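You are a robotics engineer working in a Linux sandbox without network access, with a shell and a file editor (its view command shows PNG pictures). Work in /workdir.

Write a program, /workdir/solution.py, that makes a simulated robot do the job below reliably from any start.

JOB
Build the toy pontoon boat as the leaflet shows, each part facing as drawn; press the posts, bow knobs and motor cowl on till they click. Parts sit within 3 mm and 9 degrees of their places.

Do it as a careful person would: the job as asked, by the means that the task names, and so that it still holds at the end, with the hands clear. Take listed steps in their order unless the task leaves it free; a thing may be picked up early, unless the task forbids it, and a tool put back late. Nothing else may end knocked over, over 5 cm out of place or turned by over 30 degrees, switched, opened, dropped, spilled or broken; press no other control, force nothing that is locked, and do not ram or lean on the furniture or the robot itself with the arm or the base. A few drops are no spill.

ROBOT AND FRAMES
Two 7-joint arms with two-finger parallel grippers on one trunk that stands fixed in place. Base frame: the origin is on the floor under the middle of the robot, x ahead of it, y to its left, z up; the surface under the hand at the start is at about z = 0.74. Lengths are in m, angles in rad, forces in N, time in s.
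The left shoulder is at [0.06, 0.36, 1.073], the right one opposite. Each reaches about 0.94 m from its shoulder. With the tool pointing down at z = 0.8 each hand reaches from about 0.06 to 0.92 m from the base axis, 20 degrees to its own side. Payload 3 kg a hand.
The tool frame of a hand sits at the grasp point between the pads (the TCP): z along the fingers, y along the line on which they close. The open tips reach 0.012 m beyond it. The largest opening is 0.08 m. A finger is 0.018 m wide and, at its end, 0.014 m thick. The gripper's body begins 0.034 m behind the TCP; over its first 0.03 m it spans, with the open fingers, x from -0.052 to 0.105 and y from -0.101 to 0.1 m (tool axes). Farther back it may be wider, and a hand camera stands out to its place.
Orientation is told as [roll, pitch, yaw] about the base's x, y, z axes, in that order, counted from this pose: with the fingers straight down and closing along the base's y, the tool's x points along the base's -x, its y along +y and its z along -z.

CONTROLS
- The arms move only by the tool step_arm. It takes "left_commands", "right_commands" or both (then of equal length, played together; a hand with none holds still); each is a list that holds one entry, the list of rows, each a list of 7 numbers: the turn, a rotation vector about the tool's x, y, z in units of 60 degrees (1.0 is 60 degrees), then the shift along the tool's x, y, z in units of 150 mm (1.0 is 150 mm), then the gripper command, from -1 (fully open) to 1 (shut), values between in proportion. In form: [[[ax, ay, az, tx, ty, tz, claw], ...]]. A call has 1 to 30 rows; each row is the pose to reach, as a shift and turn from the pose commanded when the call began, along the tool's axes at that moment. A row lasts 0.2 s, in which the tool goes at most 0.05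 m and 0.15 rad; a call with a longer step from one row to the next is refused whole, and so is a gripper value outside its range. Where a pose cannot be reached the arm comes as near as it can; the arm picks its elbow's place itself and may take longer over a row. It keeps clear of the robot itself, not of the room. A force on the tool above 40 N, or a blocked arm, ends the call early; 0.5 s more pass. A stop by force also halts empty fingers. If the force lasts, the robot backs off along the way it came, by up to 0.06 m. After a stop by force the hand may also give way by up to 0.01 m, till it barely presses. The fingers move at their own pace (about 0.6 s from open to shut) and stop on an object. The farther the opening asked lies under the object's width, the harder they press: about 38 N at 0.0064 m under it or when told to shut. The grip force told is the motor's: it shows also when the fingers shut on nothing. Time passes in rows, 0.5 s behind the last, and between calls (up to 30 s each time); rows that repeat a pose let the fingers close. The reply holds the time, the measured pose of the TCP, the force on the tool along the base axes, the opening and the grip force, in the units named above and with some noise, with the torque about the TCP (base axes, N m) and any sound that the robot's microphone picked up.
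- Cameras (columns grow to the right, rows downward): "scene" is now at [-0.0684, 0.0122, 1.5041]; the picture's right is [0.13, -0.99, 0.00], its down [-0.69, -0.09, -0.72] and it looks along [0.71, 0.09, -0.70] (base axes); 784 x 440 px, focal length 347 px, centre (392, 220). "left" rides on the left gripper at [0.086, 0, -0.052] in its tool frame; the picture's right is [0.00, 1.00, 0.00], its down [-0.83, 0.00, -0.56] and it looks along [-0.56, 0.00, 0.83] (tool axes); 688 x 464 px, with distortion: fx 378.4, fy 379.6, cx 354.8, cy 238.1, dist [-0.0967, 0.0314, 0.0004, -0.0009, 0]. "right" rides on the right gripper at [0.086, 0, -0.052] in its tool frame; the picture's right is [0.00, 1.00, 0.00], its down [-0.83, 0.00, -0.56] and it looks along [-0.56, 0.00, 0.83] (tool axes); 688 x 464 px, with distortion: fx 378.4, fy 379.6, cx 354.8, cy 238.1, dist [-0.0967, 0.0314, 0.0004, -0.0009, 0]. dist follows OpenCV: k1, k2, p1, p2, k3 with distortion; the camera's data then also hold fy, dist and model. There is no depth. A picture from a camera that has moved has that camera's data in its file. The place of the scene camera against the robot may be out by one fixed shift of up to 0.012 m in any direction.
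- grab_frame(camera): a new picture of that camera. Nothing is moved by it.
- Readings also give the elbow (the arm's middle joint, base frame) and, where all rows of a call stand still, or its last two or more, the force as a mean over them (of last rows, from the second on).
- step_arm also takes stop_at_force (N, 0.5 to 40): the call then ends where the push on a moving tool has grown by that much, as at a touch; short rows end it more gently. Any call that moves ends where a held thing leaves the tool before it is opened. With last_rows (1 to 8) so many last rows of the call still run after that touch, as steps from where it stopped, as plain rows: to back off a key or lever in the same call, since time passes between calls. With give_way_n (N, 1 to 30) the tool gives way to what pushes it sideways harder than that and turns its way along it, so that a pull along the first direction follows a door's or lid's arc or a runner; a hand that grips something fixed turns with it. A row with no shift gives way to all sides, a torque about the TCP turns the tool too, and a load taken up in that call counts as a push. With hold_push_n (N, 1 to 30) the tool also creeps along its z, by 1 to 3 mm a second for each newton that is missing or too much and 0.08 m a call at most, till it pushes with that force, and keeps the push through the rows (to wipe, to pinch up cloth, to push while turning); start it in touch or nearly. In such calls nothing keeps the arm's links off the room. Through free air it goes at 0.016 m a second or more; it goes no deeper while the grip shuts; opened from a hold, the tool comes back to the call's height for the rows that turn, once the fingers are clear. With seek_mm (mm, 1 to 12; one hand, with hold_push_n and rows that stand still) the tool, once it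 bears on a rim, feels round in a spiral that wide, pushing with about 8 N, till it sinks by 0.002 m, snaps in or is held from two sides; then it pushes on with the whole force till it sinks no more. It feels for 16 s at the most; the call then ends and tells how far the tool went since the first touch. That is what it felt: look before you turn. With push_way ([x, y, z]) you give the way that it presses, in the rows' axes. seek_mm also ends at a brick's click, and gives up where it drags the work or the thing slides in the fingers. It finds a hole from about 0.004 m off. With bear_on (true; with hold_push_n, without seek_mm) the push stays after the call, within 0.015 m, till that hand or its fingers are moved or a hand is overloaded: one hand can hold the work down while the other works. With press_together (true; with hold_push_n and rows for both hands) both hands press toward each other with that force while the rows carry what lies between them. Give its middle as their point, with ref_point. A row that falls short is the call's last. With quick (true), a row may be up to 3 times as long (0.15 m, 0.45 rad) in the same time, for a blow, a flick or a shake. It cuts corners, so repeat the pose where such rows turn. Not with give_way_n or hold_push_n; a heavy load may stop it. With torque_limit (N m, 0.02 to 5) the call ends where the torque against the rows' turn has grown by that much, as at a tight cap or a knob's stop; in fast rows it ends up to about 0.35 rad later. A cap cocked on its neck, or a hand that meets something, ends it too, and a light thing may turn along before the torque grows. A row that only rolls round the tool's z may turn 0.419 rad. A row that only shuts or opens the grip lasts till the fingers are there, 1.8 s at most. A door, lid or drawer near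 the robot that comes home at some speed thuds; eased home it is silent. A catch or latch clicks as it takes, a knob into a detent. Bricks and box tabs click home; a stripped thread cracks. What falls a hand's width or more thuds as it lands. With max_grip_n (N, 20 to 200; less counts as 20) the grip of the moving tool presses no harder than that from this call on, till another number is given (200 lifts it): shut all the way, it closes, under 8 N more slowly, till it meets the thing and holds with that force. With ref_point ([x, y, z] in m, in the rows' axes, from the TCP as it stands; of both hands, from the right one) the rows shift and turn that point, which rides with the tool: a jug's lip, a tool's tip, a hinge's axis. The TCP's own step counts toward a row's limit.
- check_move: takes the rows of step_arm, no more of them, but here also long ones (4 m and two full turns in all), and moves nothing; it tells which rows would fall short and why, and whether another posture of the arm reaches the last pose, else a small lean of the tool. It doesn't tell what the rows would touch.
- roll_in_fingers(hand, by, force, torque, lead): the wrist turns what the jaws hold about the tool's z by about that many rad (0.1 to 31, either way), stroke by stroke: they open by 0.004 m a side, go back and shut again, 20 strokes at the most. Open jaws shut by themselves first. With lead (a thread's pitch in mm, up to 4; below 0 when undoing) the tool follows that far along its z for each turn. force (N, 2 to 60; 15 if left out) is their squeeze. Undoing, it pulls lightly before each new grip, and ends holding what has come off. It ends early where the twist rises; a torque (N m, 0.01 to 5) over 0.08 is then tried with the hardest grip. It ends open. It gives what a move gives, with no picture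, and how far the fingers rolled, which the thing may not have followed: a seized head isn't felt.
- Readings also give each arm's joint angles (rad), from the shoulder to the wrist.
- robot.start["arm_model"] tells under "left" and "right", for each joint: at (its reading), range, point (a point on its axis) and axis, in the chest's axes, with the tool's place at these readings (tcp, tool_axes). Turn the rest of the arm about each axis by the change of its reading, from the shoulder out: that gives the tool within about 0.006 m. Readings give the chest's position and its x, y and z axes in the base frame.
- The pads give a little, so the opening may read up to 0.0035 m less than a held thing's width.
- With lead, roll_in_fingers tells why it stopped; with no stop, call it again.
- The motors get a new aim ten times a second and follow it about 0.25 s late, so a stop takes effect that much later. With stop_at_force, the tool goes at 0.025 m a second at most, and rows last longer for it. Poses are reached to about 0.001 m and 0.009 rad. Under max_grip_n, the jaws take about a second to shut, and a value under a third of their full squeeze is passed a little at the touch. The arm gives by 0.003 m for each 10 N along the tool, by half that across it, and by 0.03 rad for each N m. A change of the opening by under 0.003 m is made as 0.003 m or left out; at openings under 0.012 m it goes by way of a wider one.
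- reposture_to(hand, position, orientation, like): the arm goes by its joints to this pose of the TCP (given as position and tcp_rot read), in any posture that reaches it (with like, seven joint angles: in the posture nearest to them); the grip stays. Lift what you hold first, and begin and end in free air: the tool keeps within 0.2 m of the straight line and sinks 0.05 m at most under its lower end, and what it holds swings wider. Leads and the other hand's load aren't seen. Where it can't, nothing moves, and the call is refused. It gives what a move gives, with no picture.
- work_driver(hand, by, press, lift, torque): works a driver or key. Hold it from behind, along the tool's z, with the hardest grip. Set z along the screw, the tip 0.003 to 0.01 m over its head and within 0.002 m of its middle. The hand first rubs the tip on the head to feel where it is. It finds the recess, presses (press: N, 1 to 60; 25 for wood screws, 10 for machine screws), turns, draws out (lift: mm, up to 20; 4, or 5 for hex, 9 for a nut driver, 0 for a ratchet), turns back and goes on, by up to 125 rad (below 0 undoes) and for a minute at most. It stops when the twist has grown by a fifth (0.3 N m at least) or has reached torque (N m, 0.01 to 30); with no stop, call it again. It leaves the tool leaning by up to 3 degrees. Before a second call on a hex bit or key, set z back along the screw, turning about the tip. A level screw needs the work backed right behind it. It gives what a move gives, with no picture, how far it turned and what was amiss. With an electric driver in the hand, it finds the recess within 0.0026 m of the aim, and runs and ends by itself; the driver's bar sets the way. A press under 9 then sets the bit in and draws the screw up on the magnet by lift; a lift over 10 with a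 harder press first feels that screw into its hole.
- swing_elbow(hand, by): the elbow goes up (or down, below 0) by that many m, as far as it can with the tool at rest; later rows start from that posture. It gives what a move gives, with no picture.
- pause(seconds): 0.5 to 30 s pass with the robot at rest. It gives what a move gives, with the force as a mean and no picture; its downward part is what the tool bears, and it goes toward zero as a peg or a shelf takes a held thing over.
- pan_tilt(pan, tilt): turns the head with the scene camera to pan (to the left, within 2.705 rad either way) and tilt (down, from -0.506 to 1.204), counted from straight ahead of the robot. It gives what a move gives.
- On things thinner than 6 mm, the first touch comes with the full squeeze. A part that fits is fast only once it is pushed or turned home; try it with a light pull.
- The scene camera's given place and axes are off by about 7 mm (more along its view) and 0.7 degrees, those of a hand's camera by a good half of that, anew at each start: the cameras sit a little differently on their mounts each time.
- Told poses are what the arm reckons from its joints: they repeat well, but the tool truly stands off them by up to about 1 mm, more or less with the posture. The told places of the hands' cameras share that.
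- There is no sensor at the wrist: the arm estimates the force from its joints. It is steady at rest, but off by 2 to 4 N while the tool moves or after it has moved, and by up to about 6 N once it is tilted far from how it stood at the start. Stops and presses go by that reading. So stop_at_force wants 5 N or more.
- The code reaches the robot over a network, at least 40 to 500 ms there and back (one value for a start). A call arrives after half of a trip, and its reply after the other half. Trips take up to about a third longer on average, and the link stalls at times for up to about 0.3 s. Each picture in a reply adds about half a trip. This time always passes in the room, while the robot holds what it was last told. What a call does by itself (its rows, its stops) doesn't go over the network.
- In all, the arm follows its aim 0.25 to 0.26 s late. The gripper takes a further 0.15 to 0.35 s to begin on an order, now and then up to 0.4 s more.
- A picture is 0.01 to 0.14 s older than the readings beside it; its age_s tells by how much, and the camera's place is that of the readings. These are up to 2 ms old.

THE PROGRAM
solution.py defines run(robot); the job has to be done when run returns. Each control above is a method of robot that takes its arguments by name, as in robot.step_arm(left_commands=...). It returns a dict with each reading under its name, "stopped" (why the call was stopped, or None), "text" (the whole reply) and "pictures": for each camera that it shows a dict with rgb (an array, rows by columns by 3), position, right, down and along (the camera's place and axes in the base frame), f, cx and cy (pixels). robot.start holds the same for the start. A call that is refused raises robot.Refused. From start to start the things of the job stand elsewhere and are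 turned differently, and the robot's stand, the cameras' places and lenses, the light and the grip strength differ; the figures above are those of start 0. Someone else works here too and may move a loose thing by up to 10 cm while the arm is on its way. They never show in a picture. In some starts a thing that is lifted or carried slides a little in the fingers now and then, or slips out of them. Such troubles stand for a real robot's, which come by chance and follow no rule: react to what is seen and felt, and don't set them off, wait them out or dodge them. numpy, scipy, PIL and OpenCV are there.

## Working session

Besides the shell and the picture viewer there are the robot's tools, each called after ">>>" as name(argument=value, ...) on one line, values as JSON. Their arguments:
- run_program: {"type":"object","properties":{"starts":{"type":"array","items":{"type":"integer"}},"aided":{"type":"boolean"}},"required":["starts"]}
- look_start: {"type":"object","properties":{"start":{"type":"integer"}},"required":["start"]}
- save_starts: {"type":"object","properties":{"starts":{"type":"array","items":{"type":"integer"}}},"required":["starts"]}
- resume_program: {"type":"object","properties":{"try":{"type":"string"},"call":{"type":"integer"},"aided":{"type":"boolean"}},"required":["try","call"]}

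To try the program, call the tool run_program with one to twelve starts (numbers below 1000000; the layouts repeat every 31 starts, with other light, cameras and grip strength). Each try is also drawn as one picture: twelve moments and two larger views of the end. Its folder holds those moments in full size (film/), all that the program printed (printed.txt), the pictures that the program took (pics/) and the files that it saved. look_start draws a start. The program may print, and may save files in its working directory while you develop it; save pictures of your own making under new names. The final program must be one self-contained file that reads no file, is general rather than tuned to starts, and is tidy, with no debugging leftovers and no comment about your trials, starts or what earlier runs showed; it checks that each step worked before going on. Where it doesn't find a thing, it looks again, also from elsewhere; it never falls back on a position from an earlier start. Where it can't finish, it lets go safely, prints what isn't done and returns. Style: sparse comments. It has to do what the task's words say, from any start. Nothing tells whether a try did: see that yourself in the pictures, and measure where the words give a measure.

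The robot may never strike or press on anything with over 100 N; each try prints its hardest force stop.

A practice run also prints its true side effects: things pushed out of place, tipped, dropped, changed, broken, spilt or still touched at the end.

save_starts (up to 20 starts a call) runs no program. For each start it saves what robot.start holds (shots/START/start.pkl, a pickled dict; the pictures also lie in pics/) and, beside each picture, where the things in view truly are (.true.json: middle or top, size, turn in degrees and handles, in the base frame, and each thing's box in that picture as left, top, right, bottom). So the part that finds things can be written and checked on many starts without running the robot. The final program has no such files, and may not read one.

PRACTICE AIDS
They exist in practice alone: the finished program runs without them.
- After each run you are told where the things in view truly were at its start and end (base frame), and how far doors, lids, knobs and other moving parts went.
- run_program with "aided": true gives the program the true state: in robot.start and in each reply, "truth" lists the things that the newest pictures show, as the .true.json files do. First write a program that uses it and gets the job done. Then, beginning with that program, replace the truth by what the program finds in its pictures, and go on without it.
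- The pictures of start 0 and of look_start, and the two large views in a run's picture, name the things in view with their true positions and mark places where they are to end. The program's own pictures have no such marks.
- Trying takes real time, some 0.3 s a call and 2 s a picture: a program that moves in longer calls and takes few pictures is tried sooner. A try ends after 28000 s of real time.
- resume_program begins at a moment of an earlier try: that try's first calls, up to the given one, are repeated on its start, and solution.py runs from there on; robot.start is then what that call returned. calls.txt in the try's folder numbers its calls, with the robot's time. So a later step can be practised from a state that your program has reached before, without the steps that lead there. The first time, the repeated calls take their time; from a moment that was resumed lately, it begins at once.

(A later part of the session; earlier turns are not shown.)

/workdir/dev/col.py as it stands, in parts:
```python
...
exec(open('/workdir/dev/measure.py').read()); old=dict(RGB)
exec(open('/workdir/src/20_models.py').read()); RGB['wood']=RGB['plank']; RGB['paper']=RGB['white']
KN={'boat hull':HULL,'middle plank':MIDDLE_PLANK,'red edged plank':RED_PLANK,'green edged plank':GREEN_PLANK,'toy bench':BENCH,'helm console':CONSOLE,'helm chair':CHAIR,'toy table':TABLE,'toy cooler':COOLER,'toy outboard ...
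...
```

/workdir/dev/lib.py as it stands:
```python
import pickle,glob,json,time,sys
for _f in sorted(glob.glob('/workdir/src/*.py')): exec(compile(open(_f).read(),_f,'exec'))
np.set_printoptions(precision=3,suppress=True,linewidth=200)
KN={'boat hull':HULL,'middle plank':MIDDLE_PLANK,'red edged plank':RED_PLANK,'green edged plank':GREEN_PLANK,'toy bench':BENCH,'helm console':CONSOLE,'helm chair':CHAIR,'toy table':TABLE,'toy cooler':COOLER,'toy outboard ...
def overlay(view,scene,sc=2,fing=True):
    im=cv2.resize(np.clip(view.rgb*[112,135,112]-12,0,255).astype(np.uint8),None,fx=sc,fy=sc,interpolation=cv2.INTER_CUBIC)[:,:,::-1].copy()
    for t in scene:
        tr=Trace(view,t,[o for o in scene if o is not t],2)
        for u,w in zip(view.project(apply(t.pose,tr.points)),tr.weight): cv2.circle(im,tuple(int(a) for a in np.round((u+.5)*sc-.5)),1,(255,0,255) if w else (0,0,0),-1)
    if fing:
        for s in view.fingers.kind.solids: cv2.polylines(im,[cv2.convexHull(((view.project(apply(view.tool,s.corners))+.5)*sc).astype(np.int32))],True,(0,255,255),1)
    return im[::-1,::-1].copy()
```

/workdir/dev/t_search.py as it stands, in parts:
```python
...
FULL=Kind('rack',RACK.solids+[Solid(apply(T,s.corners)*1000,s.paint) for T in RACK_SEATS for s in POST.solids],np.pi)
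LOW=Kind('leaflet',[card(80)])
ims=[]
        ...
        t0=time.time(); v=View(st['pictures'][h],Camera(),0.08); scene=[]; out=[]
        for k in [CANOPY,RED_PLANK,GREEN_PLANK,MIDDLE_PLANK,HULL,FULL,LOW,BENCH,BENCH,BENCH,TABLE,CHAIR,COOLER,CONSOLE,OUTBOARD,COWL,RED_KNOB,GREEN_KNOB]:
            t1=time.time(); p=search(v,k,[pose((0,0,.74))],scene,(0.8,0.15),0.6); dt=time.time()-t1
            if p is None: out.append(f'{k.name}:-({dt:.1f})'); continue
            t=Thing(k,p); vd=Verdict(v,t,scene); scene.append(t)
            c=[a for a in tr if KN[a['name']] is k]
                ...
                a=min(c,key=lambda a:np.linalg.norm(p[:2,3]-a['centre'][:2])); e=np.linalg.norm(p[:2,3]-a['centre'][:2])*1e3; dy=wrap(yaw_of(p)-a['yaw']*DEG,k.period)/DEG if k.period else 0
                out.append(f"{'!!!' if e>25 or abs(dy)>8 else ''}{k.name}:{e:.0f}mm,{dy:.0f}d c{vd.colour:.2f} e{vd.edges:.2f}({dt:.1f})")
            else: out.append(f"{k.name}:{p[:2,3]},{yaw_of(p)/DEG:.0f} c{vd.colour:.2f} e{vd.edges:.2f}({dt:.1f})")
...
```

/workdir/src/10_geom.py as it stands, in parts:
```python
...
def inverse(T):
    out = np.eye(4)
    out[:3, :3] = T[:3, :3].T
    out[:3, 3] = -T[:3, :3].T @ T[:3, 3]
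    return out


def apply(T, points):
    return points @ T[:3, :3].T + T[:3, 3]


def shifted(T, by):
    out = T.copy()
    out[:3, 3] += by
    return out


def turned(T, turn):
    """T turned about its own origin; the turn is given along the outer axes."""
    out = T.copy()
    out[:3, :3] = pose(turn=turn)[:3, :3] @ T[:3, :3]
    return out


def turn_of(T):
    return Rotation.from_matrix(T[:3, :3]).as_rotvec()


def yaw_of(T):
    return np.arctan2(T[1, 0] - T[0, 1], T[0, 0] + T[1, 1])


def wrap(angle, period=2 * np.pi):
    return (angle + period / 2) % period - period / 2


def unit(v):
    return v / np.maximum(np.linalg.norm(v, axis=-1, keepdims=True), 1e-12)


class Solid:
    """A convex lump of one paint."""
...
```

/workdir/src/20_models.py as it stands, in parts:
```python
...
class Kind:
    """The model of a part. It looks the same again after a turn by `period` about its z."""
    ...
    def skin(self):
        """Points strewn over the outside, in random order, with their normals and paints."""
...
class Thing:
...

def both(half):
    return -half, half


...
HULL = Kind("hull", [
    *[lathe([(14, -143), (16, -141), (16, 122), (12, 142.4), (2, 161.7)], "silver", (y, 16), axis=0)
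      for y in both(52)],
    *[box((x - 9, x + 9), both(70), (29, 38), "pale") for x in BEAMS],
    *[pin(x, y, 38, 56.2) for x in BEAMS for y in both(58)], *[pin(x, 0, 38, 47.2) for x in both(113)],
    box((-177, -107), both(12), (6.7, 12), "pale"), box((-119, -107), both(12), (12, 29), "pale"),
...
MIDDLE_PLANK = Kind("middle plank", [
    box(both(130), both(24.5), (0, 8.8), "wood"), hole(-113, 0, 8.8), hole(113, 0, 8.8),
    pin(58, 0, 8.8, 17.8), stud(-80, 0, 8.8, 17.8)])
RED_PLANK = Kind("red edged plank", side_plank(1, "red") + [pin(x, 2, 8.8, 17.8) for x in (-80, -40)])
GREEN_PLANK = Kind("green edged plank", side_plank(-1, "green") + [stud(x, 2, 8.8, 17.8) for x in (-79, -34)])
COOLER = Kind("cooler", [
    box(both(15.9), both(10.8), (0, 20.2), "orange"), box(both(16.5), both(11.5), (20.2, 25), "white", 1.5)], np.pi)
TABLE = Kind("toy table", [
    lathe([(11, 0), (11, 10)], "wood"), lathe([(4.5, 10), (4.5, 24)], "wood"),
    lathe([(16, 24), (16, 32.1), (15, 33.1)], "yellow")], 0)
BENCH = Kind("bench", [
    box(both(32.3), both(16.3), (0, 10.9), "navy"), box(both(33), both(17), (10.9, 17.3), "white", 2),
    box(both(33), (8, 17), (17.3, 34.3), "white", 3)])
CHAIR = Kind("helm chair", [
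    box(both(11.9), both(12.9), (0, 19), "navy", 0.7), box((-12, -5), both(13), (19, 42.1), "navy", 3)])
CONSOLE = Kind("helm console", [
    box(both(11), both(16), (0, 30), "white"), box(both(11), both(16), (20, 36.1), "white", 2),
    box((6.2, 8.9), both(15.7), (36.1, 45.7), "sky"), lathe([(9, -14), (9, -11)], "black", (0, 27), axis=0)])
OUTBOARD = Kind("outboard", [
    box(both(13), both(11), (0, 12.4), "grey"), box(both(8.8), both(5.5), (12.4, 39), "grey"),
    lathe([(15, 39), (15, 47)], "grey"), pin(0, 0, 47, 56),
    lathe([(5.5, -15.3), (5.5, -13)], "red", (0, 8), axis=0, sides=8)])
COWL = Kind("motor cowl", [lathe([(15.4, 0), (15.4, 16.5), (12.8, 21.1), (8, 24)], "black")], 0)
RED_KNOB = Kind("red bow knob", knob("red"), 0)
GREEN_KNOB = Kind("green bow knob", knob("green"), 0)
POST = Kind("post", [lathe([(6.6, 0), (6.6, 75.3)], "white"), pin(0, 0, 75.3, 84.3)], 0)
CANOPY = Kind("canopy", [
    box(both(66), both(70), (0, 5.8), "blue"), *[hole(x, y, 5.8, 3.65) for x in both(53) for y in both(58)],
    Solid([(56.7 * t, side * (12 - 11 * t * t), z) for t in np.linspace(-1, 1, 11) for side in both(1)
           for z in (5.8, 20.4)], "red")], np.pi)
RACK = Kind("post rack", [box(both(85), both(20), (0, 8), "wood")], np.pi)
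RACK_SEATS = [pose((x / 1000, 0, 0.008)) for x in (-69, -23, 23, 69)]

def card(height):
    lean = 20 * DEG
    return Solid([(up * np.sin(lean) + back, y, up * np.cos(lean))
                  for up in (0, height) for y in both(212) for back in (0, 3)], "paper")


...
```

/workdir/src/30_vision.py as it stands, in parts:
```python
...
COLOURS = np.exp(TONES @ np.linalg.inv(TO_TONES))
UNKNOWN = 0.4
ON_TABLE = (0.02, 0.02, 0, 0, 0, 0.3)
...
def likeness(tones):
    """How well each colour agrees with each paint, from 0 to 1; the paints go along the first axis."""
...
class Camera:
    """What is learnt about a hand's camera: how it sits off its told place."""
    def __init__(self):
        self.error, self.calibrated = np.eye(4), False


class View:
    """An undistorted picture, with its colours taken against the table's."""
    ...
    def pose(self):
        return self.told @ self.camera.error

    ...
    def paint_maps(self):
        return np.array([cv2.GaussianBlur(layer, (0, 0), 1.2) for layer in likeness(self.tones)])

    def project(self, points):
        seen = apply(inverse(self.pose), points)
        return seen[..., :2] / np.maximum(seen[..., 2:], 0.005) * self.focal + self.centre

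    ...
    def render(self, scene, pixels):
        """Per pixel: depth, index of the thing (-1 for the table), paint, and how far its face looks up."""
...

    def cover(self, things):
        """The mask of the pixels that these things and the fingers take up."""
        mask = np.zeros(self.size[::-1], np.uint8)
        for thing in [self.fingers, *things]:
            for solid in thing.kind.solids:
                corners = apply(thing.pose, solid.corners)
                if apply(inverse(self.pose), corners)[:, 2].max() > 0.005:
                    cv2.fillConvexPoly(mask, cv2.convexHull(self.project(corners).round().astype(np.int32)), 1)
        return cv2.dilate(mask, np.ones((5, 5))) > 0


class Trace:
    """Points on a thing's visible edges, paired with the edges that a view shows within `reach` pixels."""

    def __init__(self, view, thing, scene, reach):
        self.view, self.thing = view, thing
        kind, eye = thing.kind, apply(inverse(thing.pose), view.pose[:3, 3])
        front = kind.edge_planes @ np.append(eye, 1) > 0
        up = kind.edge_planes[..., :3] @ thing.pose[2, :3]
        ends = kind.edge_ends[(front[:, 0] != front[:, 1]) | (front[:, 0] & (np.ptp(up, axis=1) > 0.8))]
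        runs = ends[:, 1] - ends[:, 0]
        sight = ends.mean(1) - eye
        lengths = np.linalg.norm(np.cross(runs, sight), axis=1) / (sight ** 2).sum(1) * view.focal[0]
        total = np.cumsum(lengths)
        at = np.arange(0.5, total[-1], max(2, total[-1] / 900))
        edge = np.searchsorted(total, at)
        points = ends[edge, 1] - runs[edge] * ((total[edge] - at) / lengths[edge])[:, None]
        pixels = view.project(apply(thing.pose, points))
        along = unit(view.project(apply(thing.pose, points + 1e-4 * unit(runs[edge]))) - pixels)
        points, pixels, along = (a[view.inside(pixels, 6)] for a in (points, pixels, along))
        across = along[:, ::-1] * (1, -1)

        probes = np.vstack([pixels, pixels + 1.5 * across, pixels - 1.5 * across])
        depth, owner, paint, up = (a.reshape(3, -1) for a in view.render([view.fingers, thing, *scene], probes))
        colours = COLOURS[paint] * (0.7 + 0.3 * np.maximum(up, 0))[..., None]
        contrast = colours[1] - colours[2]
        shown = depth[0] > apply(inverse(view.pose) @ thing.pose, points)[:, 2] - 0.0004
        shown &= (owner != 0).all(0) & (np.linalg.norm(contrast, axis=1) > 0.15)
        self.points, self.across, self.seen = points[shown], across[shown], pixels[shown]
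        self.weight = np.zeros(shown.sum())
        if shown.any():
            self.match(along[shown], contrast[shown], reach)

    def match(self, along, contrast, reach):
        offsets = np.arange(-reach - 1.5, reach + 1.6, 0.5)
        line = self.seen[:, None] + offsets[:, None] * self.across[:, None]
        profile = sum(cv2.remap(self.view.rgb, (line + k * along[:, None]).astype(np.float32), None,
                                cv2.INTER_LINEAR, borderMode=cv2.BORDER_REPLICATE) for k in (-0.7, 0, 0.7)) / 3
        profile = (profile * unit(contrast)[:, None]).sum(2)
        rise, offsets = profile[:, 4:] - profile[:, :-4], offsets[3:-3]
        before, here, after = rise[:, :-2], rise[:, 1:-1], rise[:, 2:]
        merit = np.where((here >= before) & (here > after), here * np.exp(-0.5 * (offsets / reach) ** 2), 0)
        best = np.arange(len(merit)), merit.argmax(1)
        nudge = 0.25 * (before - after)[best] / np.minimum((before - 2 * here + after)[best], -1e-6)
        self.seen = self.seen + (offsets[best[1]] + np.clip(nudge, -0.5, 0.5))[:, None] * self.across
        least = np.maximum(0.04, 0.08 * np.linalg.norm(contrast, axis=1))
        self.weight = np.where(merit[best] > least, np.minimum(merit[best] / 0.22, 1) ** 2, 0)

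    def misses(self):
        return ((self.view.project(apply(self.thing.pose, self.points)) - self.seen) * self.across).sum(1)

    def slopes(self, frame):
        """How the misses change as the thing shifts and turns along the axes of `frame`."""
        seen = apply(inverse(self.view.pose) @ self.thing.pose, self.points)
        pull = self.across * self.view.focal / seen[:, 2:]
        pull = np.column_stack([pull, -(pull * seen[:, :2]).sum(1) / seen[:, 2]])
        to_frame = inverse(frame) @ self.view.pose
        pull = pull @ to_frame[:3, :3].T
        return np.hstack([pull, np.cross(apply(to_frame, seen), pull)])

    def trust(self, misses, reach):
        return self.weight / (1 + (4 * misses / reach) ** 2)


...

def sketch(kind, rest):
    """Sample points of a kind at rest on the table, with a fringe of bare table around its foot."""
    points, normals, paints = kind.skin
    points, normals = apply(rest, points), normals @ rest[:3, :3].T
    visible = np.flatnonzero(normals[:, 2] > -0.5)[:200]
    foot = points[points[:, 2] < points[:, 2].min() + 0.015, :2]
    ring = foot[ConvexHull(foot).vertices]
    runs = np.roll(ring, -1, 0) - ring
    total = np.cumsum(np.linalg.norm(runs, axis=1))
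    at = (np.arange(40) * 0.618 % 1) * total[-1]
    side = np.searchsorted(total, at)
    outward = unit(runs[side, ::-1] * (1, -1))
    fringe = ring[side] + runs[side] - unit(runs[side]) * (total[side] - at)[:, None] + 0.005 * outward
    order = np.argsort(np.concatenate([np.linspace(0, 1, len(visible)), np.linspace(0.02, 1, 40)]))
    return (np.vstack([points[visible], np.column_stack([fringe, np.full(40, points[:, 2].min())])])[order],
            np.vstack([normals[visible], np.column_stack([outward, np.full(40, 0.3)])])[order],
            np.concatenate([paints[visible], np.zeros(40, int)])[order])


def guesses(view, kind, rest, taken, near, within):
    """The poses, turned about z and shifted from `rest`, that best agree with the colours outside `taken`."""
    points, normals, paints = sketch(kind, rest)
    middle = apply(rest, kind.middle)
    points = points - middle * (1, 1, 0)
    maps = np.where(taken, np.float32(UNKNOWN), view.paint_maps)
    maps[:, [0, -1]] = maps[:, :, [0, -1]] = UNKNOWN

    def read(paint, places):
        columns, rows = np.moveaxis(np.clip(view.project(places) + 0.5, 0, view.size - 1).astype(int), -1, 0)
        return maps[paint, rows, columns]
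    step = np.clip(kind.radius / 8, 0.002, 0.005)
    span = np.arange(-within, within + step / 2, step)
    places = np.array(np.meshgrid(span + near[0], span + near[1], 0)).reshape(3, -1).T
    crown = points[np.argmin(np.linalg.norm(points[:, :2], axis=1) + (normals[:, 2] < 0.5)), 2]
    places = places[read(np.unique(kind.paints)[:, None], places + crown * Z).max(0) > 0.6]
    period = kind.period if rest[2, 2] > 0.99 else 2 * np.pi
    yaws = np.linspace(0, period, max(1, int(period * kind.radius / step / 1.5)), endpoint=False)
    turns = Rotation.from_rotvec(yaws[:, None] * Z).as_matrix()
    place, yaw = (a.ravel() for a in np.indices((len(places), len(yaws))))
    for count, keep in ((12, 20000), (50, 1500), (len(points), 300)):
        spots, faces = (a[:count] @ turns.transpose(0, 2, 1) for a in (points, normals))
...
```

View /workdir/tmp/m.png

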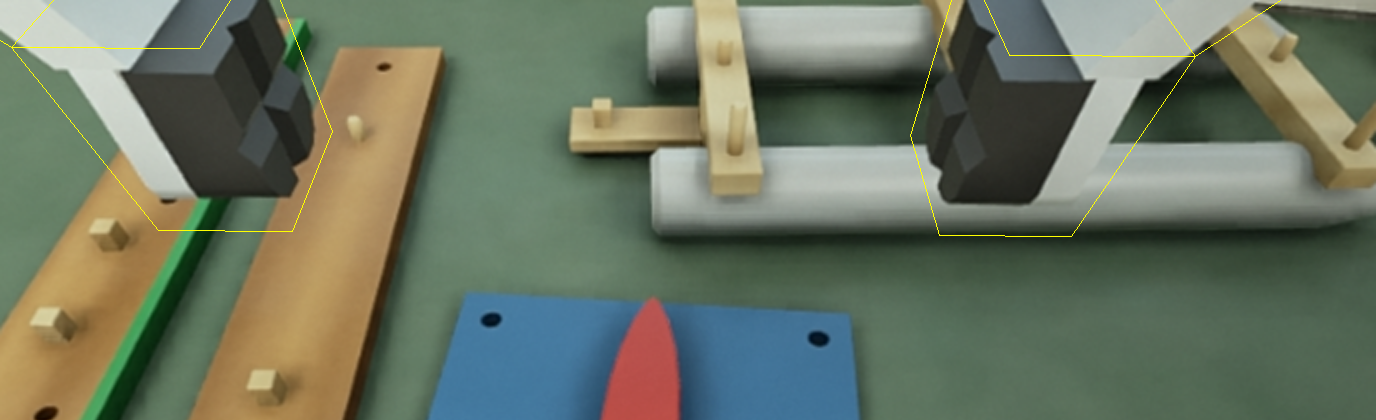

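```bash
cd /workdir; python3 - <<'E'
s=open('src/20_models.py').read()
s=s.replace('''def both(half):''','''class Stack(Thing):
    """Parts that sit on one another and move as one. Each piece is a kind and its pose in the stack."""

    def __init__(self, name, pieces, period=2 * np.pi):
        super().__init__(None)
        self.name = name
        self.arrange(pieces, period)

    def arrange(self, pieces, period=2 * np.pi):
        self.pieces = pieces
        self.kind = Kind(self.name, [Solid(1000 * apply(seat, solid.corners), solid.paint)
                                     for kind, seat in pieces for solid in kind.solids], period)

    def members(self):
        return [Thing(kind, self.pose @ seat) for kind, seat in self.pieces]


def both(half):''')
s=s[:s.index('def card(height)')].rstrip()+'''
LEAFLET_FOOT, LEAFLET = (Kind("leaflet", [Solid([
    (up * np.sin(20 * DEG) + back, y, up * np.cos(20 * DEG)) for up in (0, height) for y in both(212) for back in (0, 3)
], "paper")]) for height in (60, 300))
'''
open('src/20_models.py','w').write(s)

v=open('src/30_vision.py').read()
a=v.index('class Trace:'); b=v.index('def sketch(')
v=v[:a]+'''class Trace:
    """Points on a thing's visible edges, paired with the edges that a view shows within `reach` of them."""

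    def __init__(self, view, thing, scene, reach):
        self.view, self.thing = view, thing
        kind, eye = thing.kind, apply(inverse(thing.pose), view.pose[:3, 3])
        front = kind.edge_planes @ np.append(eye, 1) > 0
        up = kind.edge_planes[..., :3] @ thing.pose[2, :3]
        ends = kind.edge_ends[(front[:, 0] != front[:, 1]) | (front[:, 0] & (np.ptp(up, axis=1) > 0.8))]
        runs, sight = ends[:, 1] - ends[:, 0], ends.mean(1) - eye
        lengths = np.linalg.norm(np.cross(runs, sight), axis=1) / (sight ** 2).sum(1) * view.focal[0]
        total = np.cumsum(lengths)
        at = np.arange(0, total[-1], 2)
        edge = np.searchsorted(total, at, "right")
        points = ends[edge, 1] - runs[edge] * ((total[edge] - at) / lengths[edge])[:, None]
        pixels = view.project(apply(thing.pose, points))
        chosen = np.flatnonzero(view.inside(pixels, 6))
        chosen = chosen[::len(chosen) // 1500 + 1]
        points, pixels = points[chosen], pixels[chosen]
        along = unit(view.project(apply(thing.pose, points + 1e-4 * unit(runs[edge[chosen]]))) - pixels)
        across = along[:, ::-1] * (1, -1)

        probes = np.vstack([pixels, pixels + 1.5 * across, pixels - 1.5 * across])
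        depth, owner, paint, up = (a.reshape(3, -1) for a in view.render([view.fingers, thing, *scene], probes))
        colours = COLOURS[paint] * (0.7 + 0.3 * np.maximum(up, 0))[..., None]
        contrast = colours[1] - colours[2]
        distance = apply(inverse(view.pose) @ thing.pose, points)[:, 2]
        shown = (depth[0] > distance - 0.0004) & (owner != 0).all(0) & (np.linalg.norm(contrast, axis=1) > 0.15)
        self.points, self.across, self.seen = points[shown], across[shown], pixels[shown]
        self.weight, self.reach = np.zeros(shown.sum()), 2
        if shown.any():
            self.reach = max(2, round(reach * view.focal[0] / np.median(distance[shown])))
            self.match(along[shown], contrast[shown])

    def match(self, along, contrast):
        offsets = np.arange(-self.reach - 1.5, self.reach + 1.6, 0.5)
        line = self.seen[:, None] + offsets[:, None] * self.across[:, None]
        profile = sum(cv2.remap(self.view.rgb, (line + k * along[:, None]).astype(np.float32), None,
                                cv2.INTER_LINEAR, borderMode=cv2.BORDER_REPLICATE) for k in (-0.7, 0, 0.7)) / 3
        profile = (profile * unit(contrast)[:, None]).sum(2)
        rise, offsets = profile[:, 4:] - profile[:, :-4], offsets[3:-3]
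        before, here, after = rise[:, :-2], rise[:, 1:-1], rise[:, 2:]
        merit = np.where((here >= before) & (here > after), here * np.exp(-0.5 * (offsets / self.reach) ** 2), 0)
        best = np.arange(len(merit)), merit.argmax(1)
        nudge = 0.25 * (before - after)[best] / np.minimum((before - 2 * here + after)[best], -1e-6)
        self.seen = self.seen + (offsets[best[1]] + np.clip(nudge, -0.5, 0.5))[:, None] * self.across
        least = np.maximum(0.04, 0.08 * np.linalg.norm(contrast, axis=1))
        self.weight = np.where(merit[best] > least, np.minimum(merit[best] / 0.22, 1) ** 2, 0)

    def misses(self):
        return ((self.view.project(apply(self.thing.pose, self.points)) - self.seen) * self.across).sum(1)

    def slopes(self, frame):
        """How the misses change as the thing shifts and turns along the axes of `frame`."""
        seen = apply(inverse(self.view.pose) @ self.thing.pose, self.points)
        pull = self.across * self.view.focal / seen[:, 2:]
        pull = np.column_stack([pull, -(pull * seen[:, :2]).sum(1) / seen[:, 2]])
        to_frame = inverse(frame) @ self.view.pose
        pull = pull @ to_frame[:3, :3].T
        return np.hstack([pull, np.cross(apply(to_frame, seen), pull)])

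    def trust(self, scale):
        return self.weight / (1 + (self.misses() / scale) ** 2)


def fit(views, thing, scene, freedom=ON_TABLE, reaches=(0.004, 0.002, 0.001), frame=None):
    """Moves a thing till its edges lie on those in the views.

    `freedom` tells how far it may be expected to shift and turn along the axes of `frame`.
    """
    frame = pose(thing.middle) if frame is None else frame
    freedom, moved, start = np.array(freedom), np.zeros(6), thing.pose
    for reach in reaches:
        traces = [Trace(view, thing, scene, reach) for view in views]
        slopes = np.vstack([trace.slopes(frame) for trace in traces]) * freedom
        for _ in range(4):
            weighted = slopes.T * np.concatenate([trace.trust(trace.reach / 4) for trace in traces])
            misses = np.concatenate([trace.misses() for trace in traces])
            moved -= np.linalg.solve(weighted @ slopes + np.eye(6), weighted @ misses + moved)
            thing.pose = frame @ pose(*np.split(moved * freedom, 2)) @ inverse(frame) @ start


class Verdict:
    """How much of a thing a view should show, and how well its colours, edges and surroundings agree."""

    def __init__(self, view, thing, scene):
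        points, normals, _ = (a[:1500] for a in thing.kind.skin)
        points = apply(thing.pose, points)
        facing = (unit(view.pose[:3, 3] - points) * (normals @ thing.pose[:3, :3].T)).sum(1)
        pixels, facing = view.project(points[facing > 0]), facing[facing > 0]
        inside = view.inside(pixels)
        owner, paint, agreement = view.compare([thing, view.fingers, *scene], pixels[inside])
        area = facing[inside] * (owner == 0)
        self.shown = area.sum() / facing.sum()
        self.enough = self.shown > min(0.4, 0.015 / thing.kind.radius)
        self.colour = self.edges = self.fringe = 0
        if self.shown > 0.03:
            area /= np.sqrt(np.bincount(paint, area)[paint] + 3)
            self.colour = agreement @ area / area.sum()
            trace = Trace(view, thing, scene, 0.001)
            hits = (trace.weight > 0) / (1 + (trace.misses() / (0.6 * trace.reach)) ** 4)
            self.edges = hits.sum() / (len(hits) + 3)
            beside = np.vstack([trace.seen + side * trace.across for side in both(3.5)])[::3]
            owner, _, agreement = view.compare([thing, view.fingers, *scene], beside[view.inside(beside)])
            outside = (owner < 0) | (owner > 1)
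            self.fringe = (agreement[outside].sum() + 1) / (outside.sum() + 1)
        self.score = self.colour + self.edges + self.fringe / 2
        self.good = self.enough and min(self.colour, self.edges, self.fringe + 0.1) > 0.5 and self.score > 1.75


'''+v[b:]
v=v.replace('''    def cover(self, things):''','''    def compare(self, scene, pixels):
        """Per pixel: index of the thing, its paint, and how well the picture agrees with that."""
        _, owner, paint, _ = self.render(scene, pixels)
        columns, rows = pixels.round().astype(int).T
        return owner, paint, likeness(self.tones[rows, columns])[paint, np.arange(len(paint))]

    def cover(self, things):''')
a=v.index('def sketch(')
v=v[:a]+'''def sketch(kind, rest):
    """Sample points of a kind at rest, rare paints favoured, with a fringe of bare table around its foot."""
    points, normals, paints = kind.skin
    points, normals = apply(rest, points), normals @ rest[:3, :3].T
    visible = np.flatnonzero(normals[:, 2] > -0.5)
    visible = visible[np.argsort(np.arange(len(visible)) * np.sqrt(np.bincount(paints)[paints[visible]] + 20))[:200]]
    foot = points[points[:, 2] < points[:, 2].min() + 0.015, :2]
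    ring = foot[ConvexHull(foot).vertices]
    runs = np.roll(ring, -1, 0) - ring
    total = np.cumsum(np.linalg.norm(runs, axis=1))
    at = (np.arange(60) * 0.618 % 1) * total[-1]
    side = np.searchsorted(total, at)
    outward = unit(runs[side, ::-1] * (1, -1))
    fringe = ring[side] + runs[side] - unit(runs[side]) * (total[side] - at)[:, None] + 0.005 * outward
    order = np.argsort(np.concatenate([np.linspace(0, 1, len(visible)), np.linspace(0, 1, 60)]))
    return (np.vstack([points[visible], np.column_stack([fringe, np.full(60, points[:, 2].min())])])[order],
            np.vstack([normals[visible], np.column_stack([outward, np.full(60, 0.3)])])[order],
            np.concatenate([paints[visible], np.zeros(60, int)])[order])


def guesses(view, maps, kind, rest, near, within):
    """The poses, turned about z and shifted from `rest`, that best agree with the paint maps."""
    def read(paint, places):
        columns, rows = np.moveaxis(np.clip(view.project(places) + 0.5, 0, view.size - 1).astype(int), -1, 0)
        return maps[paint, rows, columns]
    rest = shifted(rest, -apply(rest, kind.middle) * (1, 1, 0))
    points, normals, paints = sketch(kind, rest)
    step = np.clip(kind.radius / 8, 0.002, 0.005)
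    span = np.arange(-within, within + step / 2, step)
    places = np.array(np.meshgrid(span + near[0], span + near[1], 0)).reshape(3, -1).T
    crown = Z * points[np.argmin(np.linalg.norm(points[:, :2], axis=1) + (normals[:, 2] < 0.3) + (paints == 0)), 2]
    places = places[read(np.unique(kind.paints)[:, None], places + crown).max(0) > 0.6]
    period = kind.period if rest[2, 2] > 0.99 else 2 * np.pi
    yaws = np.linspace(0, period, max(1, int(period * kind.radius / step / 1.5)), endpoint=False)
    turns = Rotation.from_rotvec(yaws[:, None] * Z).as_matrix()
    place, yaw = (a.ravel() for a in np.indices((len(places), len(yaws))))
    for count, keep in ((16, 20000), (60, 1500), (len(points), 400)):
        spots, faces = (a[:count] @ turns.transpose(0, 2, 1) for a in (points, normals))
        scores = np.zeros(len(place))
        for part in np.array_split(np.arange(len(place)), len(place) * count // 500000 + 1):
            at = places[place[part]]
            facing = np.maximum((faces[yaw[part]] * unit(view.pose[:3, 3] - at - crown)[:, None]).sum(2), 0)
            agreement = read(paints[:count], at[:, None] + spots[yaw[part]])
            scores[part] = (agreement * facing).sum(1) / (facing.sum(1) + 0.02 * count)
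        best = np.argsort(-scores)[:keep]
        place, yaw, scores = place[best], yaw[best], scores[best]
    found = []
    for at, angle, score in zip(places[place], yaws[yaw], scores):
        if score > max(0.5, 0.85 * scores[0]) and len(found) < 4 and all(
                np.linalg.norm(at - other) > kind.radius / 3 or abs(wrap(angle - turn, period or 1)) > 0.5
                for other, turn in found):
            found.append((at, angle))
    return [pose(at, angle * Z) @ rest for at, angle in found]


def search(view, kind, rests, scene, near, within):
    """The pose of a thing of this kind that the view shows apart from `scene`, or None."""
    def attempt(place):
        thing = Thing(kind, place)
        fit([view], thing, scene, view.camera.freedom, (0.005, 0.003, 0.001))
        verdict = Verdict(view, thing, scene)
        return verdict.score * (verdict.shown > 0.45), verdict.good, thing
    maps = np.where(view.cover(scene), np.float32(UNKNOWN), view.paint_maps)
    maps[:, [0, -1]] = maps[:, :, [0, -1]] = UNKNOWN
    tried = [attempt(place) for rest in rests for place in guesses(view, maps, kind, rest, near, within)]
    if not tried:
        return None
    best = max(tried, key=lambda entry: entry[0])[2]
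    if kind.period or best.pose[2, 2] < 0.99:
        for angle in (np.pi,) if kind.radius > 0.035 else (np.pi, np.pi / 2, -np.pi / 2):
            tried.append(attempt(pose(best.middle, angle * Z) @ shifted(best.pose, -best.middle)))
    score, good, best = max(tried, key=lambda entry: entry[0])
    return best.pose if score and good else None
'''
v=v.replace('''        self.error, self.calibrated = np.eye(4), False
''','''        self.error, self.calibrated, self.traces = np.eye(4), False, []

    @property
    def freedom(self):
        return ON_TABLE if self.calibrated else (0.02, 0.02, 0.005, 0.01, 0.01, 0.3)

    def calibrate(self, level):
        """Fits the mount's error, the table's height and the things' places to all kept traces."""
        things = list(dict.fromkeys(trace.thing for trace in self.traces))
        for thing in things:
            thing.pose = pose((*thing.pose[:2, 3], level), yaw_of(thing.pose) * Z)
        spread = np.array([0.005] * 3 + [0.01] * 3 + [0.001] + [0.02, 0.02, 0.3] * len(things))
        moved = np.concatenate([self.error[:3, 3], turn_of(self.error), np.zeros(len(spread) - 6)]) / spread
        for scale in (30, 15, 8, 4, 2, 1, 0.6, 0.6):
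            normal, right = np.eye(len(spread)), moved.copy()
            for trace in self.traces:
                own, first = trace.slopes(pose(trace.thing.pose[:3, 3])), 7 + 3 * things.index(trace.thing)
                slopes = np.zeros((len(own), len(spread)))
                slopes[:, :6], slopes[:, 6] = -trace.slopes(trace.view.pose), own[:, 2]
                slopes[:, first:first + 3] = own[:, [0, 1, 5]]
                weighted = (slopes * spread).T * trace.trust(scale)
                normal += weighted @ (slopes * spread)
                right += weighted @ trace.misses()
            step = -np.linalg.solve(normal, right)
            moved += step
            step *= spread
            self.error = self.error @ pose(step[:3], step[3:6])
            level += step[6]
            for thing, (x, y, yaw) in zip(things, step[7:].reshape(-1, 3)):
                thing.pose = turned(shifted(thing.pose, (x, y, step[6])), yaw * Z)
        return level
''')
open('src/30_vision.py','w').write(v)
E
cat > src/40_arm.py <<'E'


# ---------------------------------------------------------------- the arms

DOWN = np.diag([-1.0, 1.0, -1.0, 1.0])
WIDE = 0.08


class Trouble(Exception):
    """A step didn't work."""


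def tool_pose(place, yaw=0, lean=(0, 0, 0)):
    return turned(pose(place, yaw * Z) @ DOWN, lean)


def lean_of(T, upright=-Z):
    """The turn that takes `upright` to the z axis of T."""
    return unit(np.cross(upright, T[:3, 2])) * np.arccos(np.clip(upright @ T[:3, 2], -1, 1))


def backed(tool, by):
    return tool @ pose(-by * Z)


def hand_boxes(opening):
    """Boxes (low and high corner, in the tool's frame) around the fingers and around the rest of the hand."""
    half = 500 * opening
    finger = np.array([[(-9, half, -9), (9, half + 15, 12)], [(-11, half, -17), (11, half + 21, -9)],
                       [(-11, half + 6, -34), (11, half + 28, -17)]])
    body = [[(-32, -102, -108), (32, 102, -34)], [(-52, -20, -80), (-28, 20, -40)], [(28, -25, -90), (112, 25, -47)],
            [(-50, -50, -160), (50, 50, -108)], [(-145, -145, -270), (145, 145, -150)]]
    return np.sort(np.vstack([finger, finger * (1, -1, 1)]), axis=1) / 1000, np.array(body) / 1000


class Arm:
    def __init__(self, robot, side):
        self.robot, self.side, self.camera = robot, side, Camera()
        model = robot.start["arm_model"][side]
        self.shoulder = np.add(robot.start["chest position"], model["point"][1])
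        self.wrist_range = model["range"][6]
        self.reply, self.offset = robot.start, np.zeros(3)
        self.pose, self.opening = self.measured(), WIDE
        self.held = self.grip = None

    def read(self, name):
        return np.array(self.reply[f"{self.side}_{name}"])

    def measured(self):
        turn = Rotation.from_euler("xyz", self.read("tcp_rot")).as_rotvec()
        return pose(self.read("position") + self.offset, turn) @ DOWN

    def posture(self, tool):
        """The tool's yaw as the wrist can take it, its lean, and what is left of the wrist's range."""
        lean, (low, high) = lean_of(tool), self.wrist_range
        out = backed(tool, 0.207)[:3, 3] - self.shoulder
        middle = np.arctan2(out[1], out[0]) + (low + high) / 2
        twist = wrap(yaw_of(turned(tool, -lean) @ DOWN) - middle)
        return middle + twist, lean, (high - low) / 2 - abs(twist)

    def spare(self, tool):
        """How much farther than this pose the arm could stretch."""
        out = backed(tool, 0.207)[:3, 3] - self.shoulder
        along = out @ tool[:3, 2]
        return 0.719 - np.hypot(along, np.linalg.norm(out - along * tool[:3, 2]) - 0.088)

    def strain(self, tool):
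        """0 where the arm takes this pose at ease, infinite where it can't."""
        _, lean, twist = self.posture(tool)
        spare, twist = self.spare(tool), twist - 0.3 * np.linalg.norm(lean)
        if spare < 0.005 or twist < 0.15:
            return np.inf
        return max(0, 1 - spare / 0.03) + 0.5 * max(0, 1 - twist / 0.6)

    def way(self, *stops, step=0.04):
        """Poses one row apart, through the stops."""
        poses = []
        for start, goal in zip(stops, stops[1:]):
            (yaw0, lean0, _), (yaw1, lean1, _) = self.posture(start), self.posture(goal)
            turn = abs(yaw1 - yaw0) + np.linalg.norm(lean1 - lean0)
            count = int(np.ceil(max(np.linalg.norm(goal[:3, 3] - start[:3, 3]) / step, turn / 0.13) - 1e-6))
            poses += [tool_pose(start[:3, 3] * (1 - t) + goal[:3, 3] * t, yaw0 * (1 - t) + yaw1 * t,
                                lean0 * (1 - t) + lean1 * t) for t in np.arange(1, count + 1) / max(count, 1)]
        return poses

    def play(self, poses, **options):
        """Moves through the poses; False if it was stopped."""
        for first in range(0, len(poses), 23):
            batch = poses[first:first + 23]
            steps = [inverse(self.pose) @ goal for goal in batch]
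            rows = [[*(turn_of(step) / (60 * DEG)).tolist(), *(step[:3, 3] / 0.15).tolist(),
                     float(1 - 2 * self.opening / WIDE)] for step in steps]
            self.reply = self.robot.step_arm(**{f"{self.side}_commands": [rows]}, **options)
            halted = self.reply["stopped"] or "commanded pose is now" in self.reply["text"]
            self.pose = self.measured() if halted else batch[-1]
            if self.held:
                self.held.pose = self.pose @ inverse(self.grip)
            if halted:
                return False
        return True

    def glide(self, *goals, step=0.03, **options):
        return self.play(self.way(self.pose, *goals, step=step) or [self.pose], **options)

    def set_opening(self, opening):
        self.opening = min(opening, WIDE)
        self.play([self.pose])

    def view(self):
        picture = self.robot.grab_frame(camera=self.side)["pictures"][self.side]
        view = View(picture, self.camera, float(self.read("width")))
        self.pose, self.offset = view.tool, view.tool[:3, 3] - self.read("position")
        if self.held:
            self.held.pose = self.pose @ inverse(self.grip)
        return view
E
cat > src/50_world.py <<'E'


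# ---------------------------------------------------------------- what stands where

CELL = 0.005
CELLS = np.stack(np.meshgrid(np.arange(0.4, 1.15, CELL), np.arange(-0.65, 1.0, CELL), indexing="ij"), -1)


def gap(boxes, frame, points, most=0.03):
    """The least distance from the points to boxes that ride on `frame`, up to `most`."""
    points = apply(inverse(frame), points)
    for low, high in boxes:
        near = points[(points[:, 2] > low[2] - most) & (points[:, 2] < high[2] + most)]
        if len(near):
            most = min(most, np.sqrt((np.maximum(np.maximum(low - near, near - high), 0) ** 2).sum(1).min()))
    return most


def lowest(boxes, frame):
    return frame[2, 3] + (boxes * frame[2, :3]).min(1).sum(1).min()


def cloud(things):
    return np.vstack([np.zeros((0, 3))] + [
        apply(thing.pose, np.vstack([thing.kind.skin[0], thing.kind.corners[::2]])) for thing in things])


class World:
    def __init__(self):
        self.level = 0.74
        self.leaflet = Thing(LEAFLET)
        self.boat = Stack("hull", [(HULL, np.eye(4))])
        self.rack = Stack("post rack", [(RACK, np.eye(4))] + [(POST, seat) for seat in RACK_SEATS], np.pi)
        self.things = [self.leaflet, self.boat, self.rack] + [Thing(kind) for kind in (
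            CANOPY, RED_PLANK, GREEN_PLANK, MIDDLE_PLANK, BENCH, BENCH, BENCH, TABLE, CHAIR, COOLER, CONSOLE,
            OUTBOARD, COWL, RED_KNOB, GREEN_KNOB)]
        self.bare = np.zeros(CELLS.shape[:2], bool)

    def known(self, *but):
        return [thing for thing in self.things if thing.pose is not None and thing not in but]

    def confirm(self, view, thing, reaches=(0.004, 0.002, 0.001)):
        """Refines a thing's pose, if the view shows it about where it was."""
        scene, before = self.known(thing), thing.pose
        fit([view], thing, scene, view.camera.freedom, reaches)
        verdict = Verdict(view, thing, scene)
        if not verdict.good:
            thing.pose = before
        return verdict.good

    def seek(self, view, thing, within, rests=None):
        """Searches a view for a thing, around where it was."""
        near = (0.78, 0.15) if thing.pose is None else thing.middle
        kind = LEAFLET_FOOT if thing is self.leaflet else thing.kind
        place = search(view, kind, rests or [pose(self.level * Z)], self.known(thing), near, within)
        if place is not None:
            thing.pose = place
        return place is not None

    def take_in(self, view):
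        """Finds what a survey view shows, and learns the camera's mount from it."""
        seen = []
        for thing in self.things:
            if thing.pose is None:
                found = self.seek(view, thing, 0.65)
            else:
                found = thing is not self.leaflet and Verdict(view, thing, self.known(thing)).shown > 0.5 and (
                    self.confirm(view, thing) or self.seek(view, thing, 0.02))
            if found and thing is not self.leaflet:
                seen.append(thing)
        for thing in seen:
            trace = Trace(view, thing, self.known(thing), 0.001)
            trace.weight = trace.trust(1)
            view.camera.traces.append(trace)
        if view.camera.traces:
            self.level = view.camera.calibrate(self.level)
        pixels = view.project(np.dstack([CELLS, np.full(self.bare.shape, self.level)]))
        columns, rows = np.moveaxis(np.clip(pixels, 0, view.size - 1).astype(int), -1, 0)
        self.bare |= view.inside(pixels) & (view.paint_maps[0] * ~view.cover([]) > 0.7)[rows, columns]
E
cat > src/60_job.py <<'E'


# ---------------------------------------------------------------- the job

SURVEY = {  # place of the TCP, yaw and forward lean in degrees
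    "left": [((0.62, 0.15, 1.06), 0, 22), ((0.62, 0.42, 1.02), 0, 0), ((0.66, 0.70, 0.98), 80, 0),
             ((0.68, 0.45, 0.92), -90, -20), ((0.56, 0.28, 0.94), -180, 15), ((0.66, 0.12, 0.95), -75, 0)],
    "right": [((0.64, -0.12, 1.04), 0, 22), ((0.62, -0.18, 0.96), 0, -10), ((0.68, -0.08, 0.96), 90, 10),
              ((0.62, -0.2, 0.95), 175, 25), ((0.7, -0.3, 0.94), -70, 0)]}


class Job:
    def __init__(self, robot):
        self.world = World()
        self.left, self.right = Arm(robot, "left"), Arm(robot, "right")

    def park(self, arm):
        side = np.sign(arm.shoulder[1])
        arm.glide(shifted(arm.pose, Z * max(0, 1 - arm.pose[2, 3])), tool_pose((0.52, 0.55 * side, 1.03)), step=0.04)

    def survey(self, arm):
        for place, yaw, lean in SURVEY[arm.side]:
            arm.glide(tool_pose(place, yaw * DEG, -lean * DEG * Y), step=0.04)
            self.world.take_in(arm.view())
        arm.camera.calibrated = True


def run(robot):
    job = Job(robot)
    job.park(job.right)
    job.survey(job.left)
    job.park(job.left)
    job.survey(job.right)
E
cat > dev/hooks.py <<'E'


# ---- dev hooks
import pickle, time as _time
np.set_printoptions(precision=3, suppress=True, linewidth=200)
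_n = [0]
_view = Arm.view
def _hview(self):
    got = {}
    orig = self.robot.grab_frame
    class R:
        def grab_frame(s, camera):
            got['r'] = orig(camera=camera); return got['r']
    rb, self.robot = self.robot, R()
    v = _view(self); self.robot = rb
    _n[0] += 1
    pickle.dump(dict(pic=got['r']['pictures'][self.side], side=self.side, width=float(self.read('width')), reply={k: x for k, x in self.reply.items() if k != 'pictures'}), open('v%03d.pkl' % _n[0], 'wb'))
    print('view', _n[0], self.side, v.tool[:3, 3], 'q', self.read('joint angles'), 'twist left %.2f' % self.posture(v.tool)[2])
    return v
Arm.view = _hview
_take = World.take_in
def _htake(self, view):
    t = _time.process_time(); _take(self, view); c = view.camera
    print('  known', len(self.known()), 'traces', len(c.traces), c.error[:3, 3] * 1e3, turn_of(c.error) / DEG, 'level %.4f' % self.level, 't %.1f' % (_time.process_time() - t))
World.take_in = _htake
E
cat > build.sh <<'E'
#!/bin/bash
# build.sh [extra files]  -> solution.py
cd /workdir; cat src/*.py "$@" > solution.py; python3 -m py_compile solution.py
E
chmod +x build.sh; ./build.sh dev/hooks.py
python3 - <<'E'
s=open('/workdir/dev/t_search.py').read()
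s=s.replace("LOW=Kind('leaflet',[card(80)])","LOW=LEAFLET_FOOT").replace("[CANOPY,RED_PLANK,GREEN_PLANK,MIDDLE_PLANK,HULL,FULL,LOW,","[LOW,CANOPY,RED_PLANK,GREEN_PLANK,MIDDLE_PLANK,HULL,FULL,").replace("scene.append(t)","scene.append(t if k is not LOW else Thing(LEAFLET,p))").replace("e{vd.edges:.2f}","e{vd.edges:.2f} f{vd.fringe:.2f}")
open('/workdir/dev/t_search.py','w').write(s)
E
python3 dev/t_search.py 0 3
```

```text
0 left 7.0 leaflet:-(0.8) | canopy:2mm,-0d c0.88 e0.93 f1.00(0.3) | red edged plank:4mm,-0d c0.86 e0.92 f0.97(0.8) | green edged plank:3mm,-0d c0.85 e0.92 f0.75(0.7) | middle plank:1mm,-0d c0.89 e0.87 f0.94(0.6) | hull:10mm,-0d c0.96 e0.76 f0.78(1.0) | rack:[0.651 0.068],-96 c0.94 e0.88 f0.77(0.4) | bench:9mm,-1d c0.88 e0.83 f0.84(0.3) | bench:-(0.3) | bench:-(0.3) | toy table:-(0.0) | helm chair:-(0.0) | cooler:-(0.4) | helm console:-(0.4) | outboard:-(0.3) | motor cowl:-(0.0) | red bow knob:-(0.0) | green bow knob:-(0.0)
0 right 4.8 leaflet:-(0.6) | canopy:-(0.1) | red edged plank:-(0.3) | green edged plank:-(0.3) | middle plank:-(0.2) | hull:-(0.7) | rack:[0.655 0.071],84 c0.94 e0.76 f0.91(0.4) | bench:1mm,0d c0.89 e0.85 f1.00(0.3) | bench:1mm,0d c0.91 e0.84 f0.86(0.3) | bench:2mm,0d c0.87 e0.79 f0.88(0.3) | toy table:3mm,0d c0.99 e0.83 f1.00(0.0) | helm chair:2mm,-1d c0.97 e0.79 f0.84(0.2) | cooler:2mm,0d c0.92 e0.93 f0.88(0.3) | helm console:-(0.3) | outboard:2mm,0d c0.94 e0.66 f0.91(0.3) | motor cowl:4mm,0d c0.83 e0.93 f1.00(0.1) | red bow knob:3mm,0d c0.99 e0.89 f0.82(0.0) | green bow knob:-(0.1)
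3 left 5.3 leaflet:-(0.5) | canopy:3mm,0d c0.88 e0.97 f0.99(0.2) | red edged plank:5mm,1d c0.87 e0.94 f1.00(0.8) | green edged plank:4mm,0d c0.84 e0.96 f0.74(0.7) | middle plank:3mm,0d c0.90 e0.91 f0.91(0.5) | hull:5mm,1d c0.96 e0.81 f0.84(0.7) | rack:[0.584 0.083],-93 c0.92 e0.97 f0.73(0.3) | bench:15mm,0d c0.90 e0.87 f0.81(0.2) | bench:11mm,1d c0.89 e0.84 f0.96(0.2) | bench:-(0.2) | toy table:-(0.0) | helm chair:-(0.1) | cooler:-(0.2) | helm console:-(0.2) | outboard:-(0.2) | motor cowl:-(0.0) | red bow knob:-(0.0) | green bow knob:-(0.0)
3 right 8.3 leaflet:-(1.6) | canopy:-(0.1) | red edged plank:-(0.3) | green edged plank:-(0.3) | middle plank:-(0.3) | hull:9mm,0d c0.94 e0.85 f0.88(1.7) | rack:[0.586 0.081],-93 c0.91 e0.95 f0.85(0.6) | bench:2mm,0d c0.88 e0.79 f0.94(0.5) | bench:-(0.5) | bench:-(0.5) | toy table:1mm,0d c0.94 e0.75 f0.89(0.0) | helm chair:1mm,-0d c0.91 e0.75 f0.92(0.2) | cooler:-(0.5) | helm console:2mm,1d c0.83 e0.76 f0.90(0.7) | outboard:1mm,0d c0.96 e0.76 f1.00(0.3) | motor cowl:4mm,0d c0.79 e0.94 f1.00(0.1) | red bow knob:1mm,0d c1.00 e0.83 f1.00(0.1) | green bow knob:1mm,0d c1.00 e0.83 f1.00(0.1)
```

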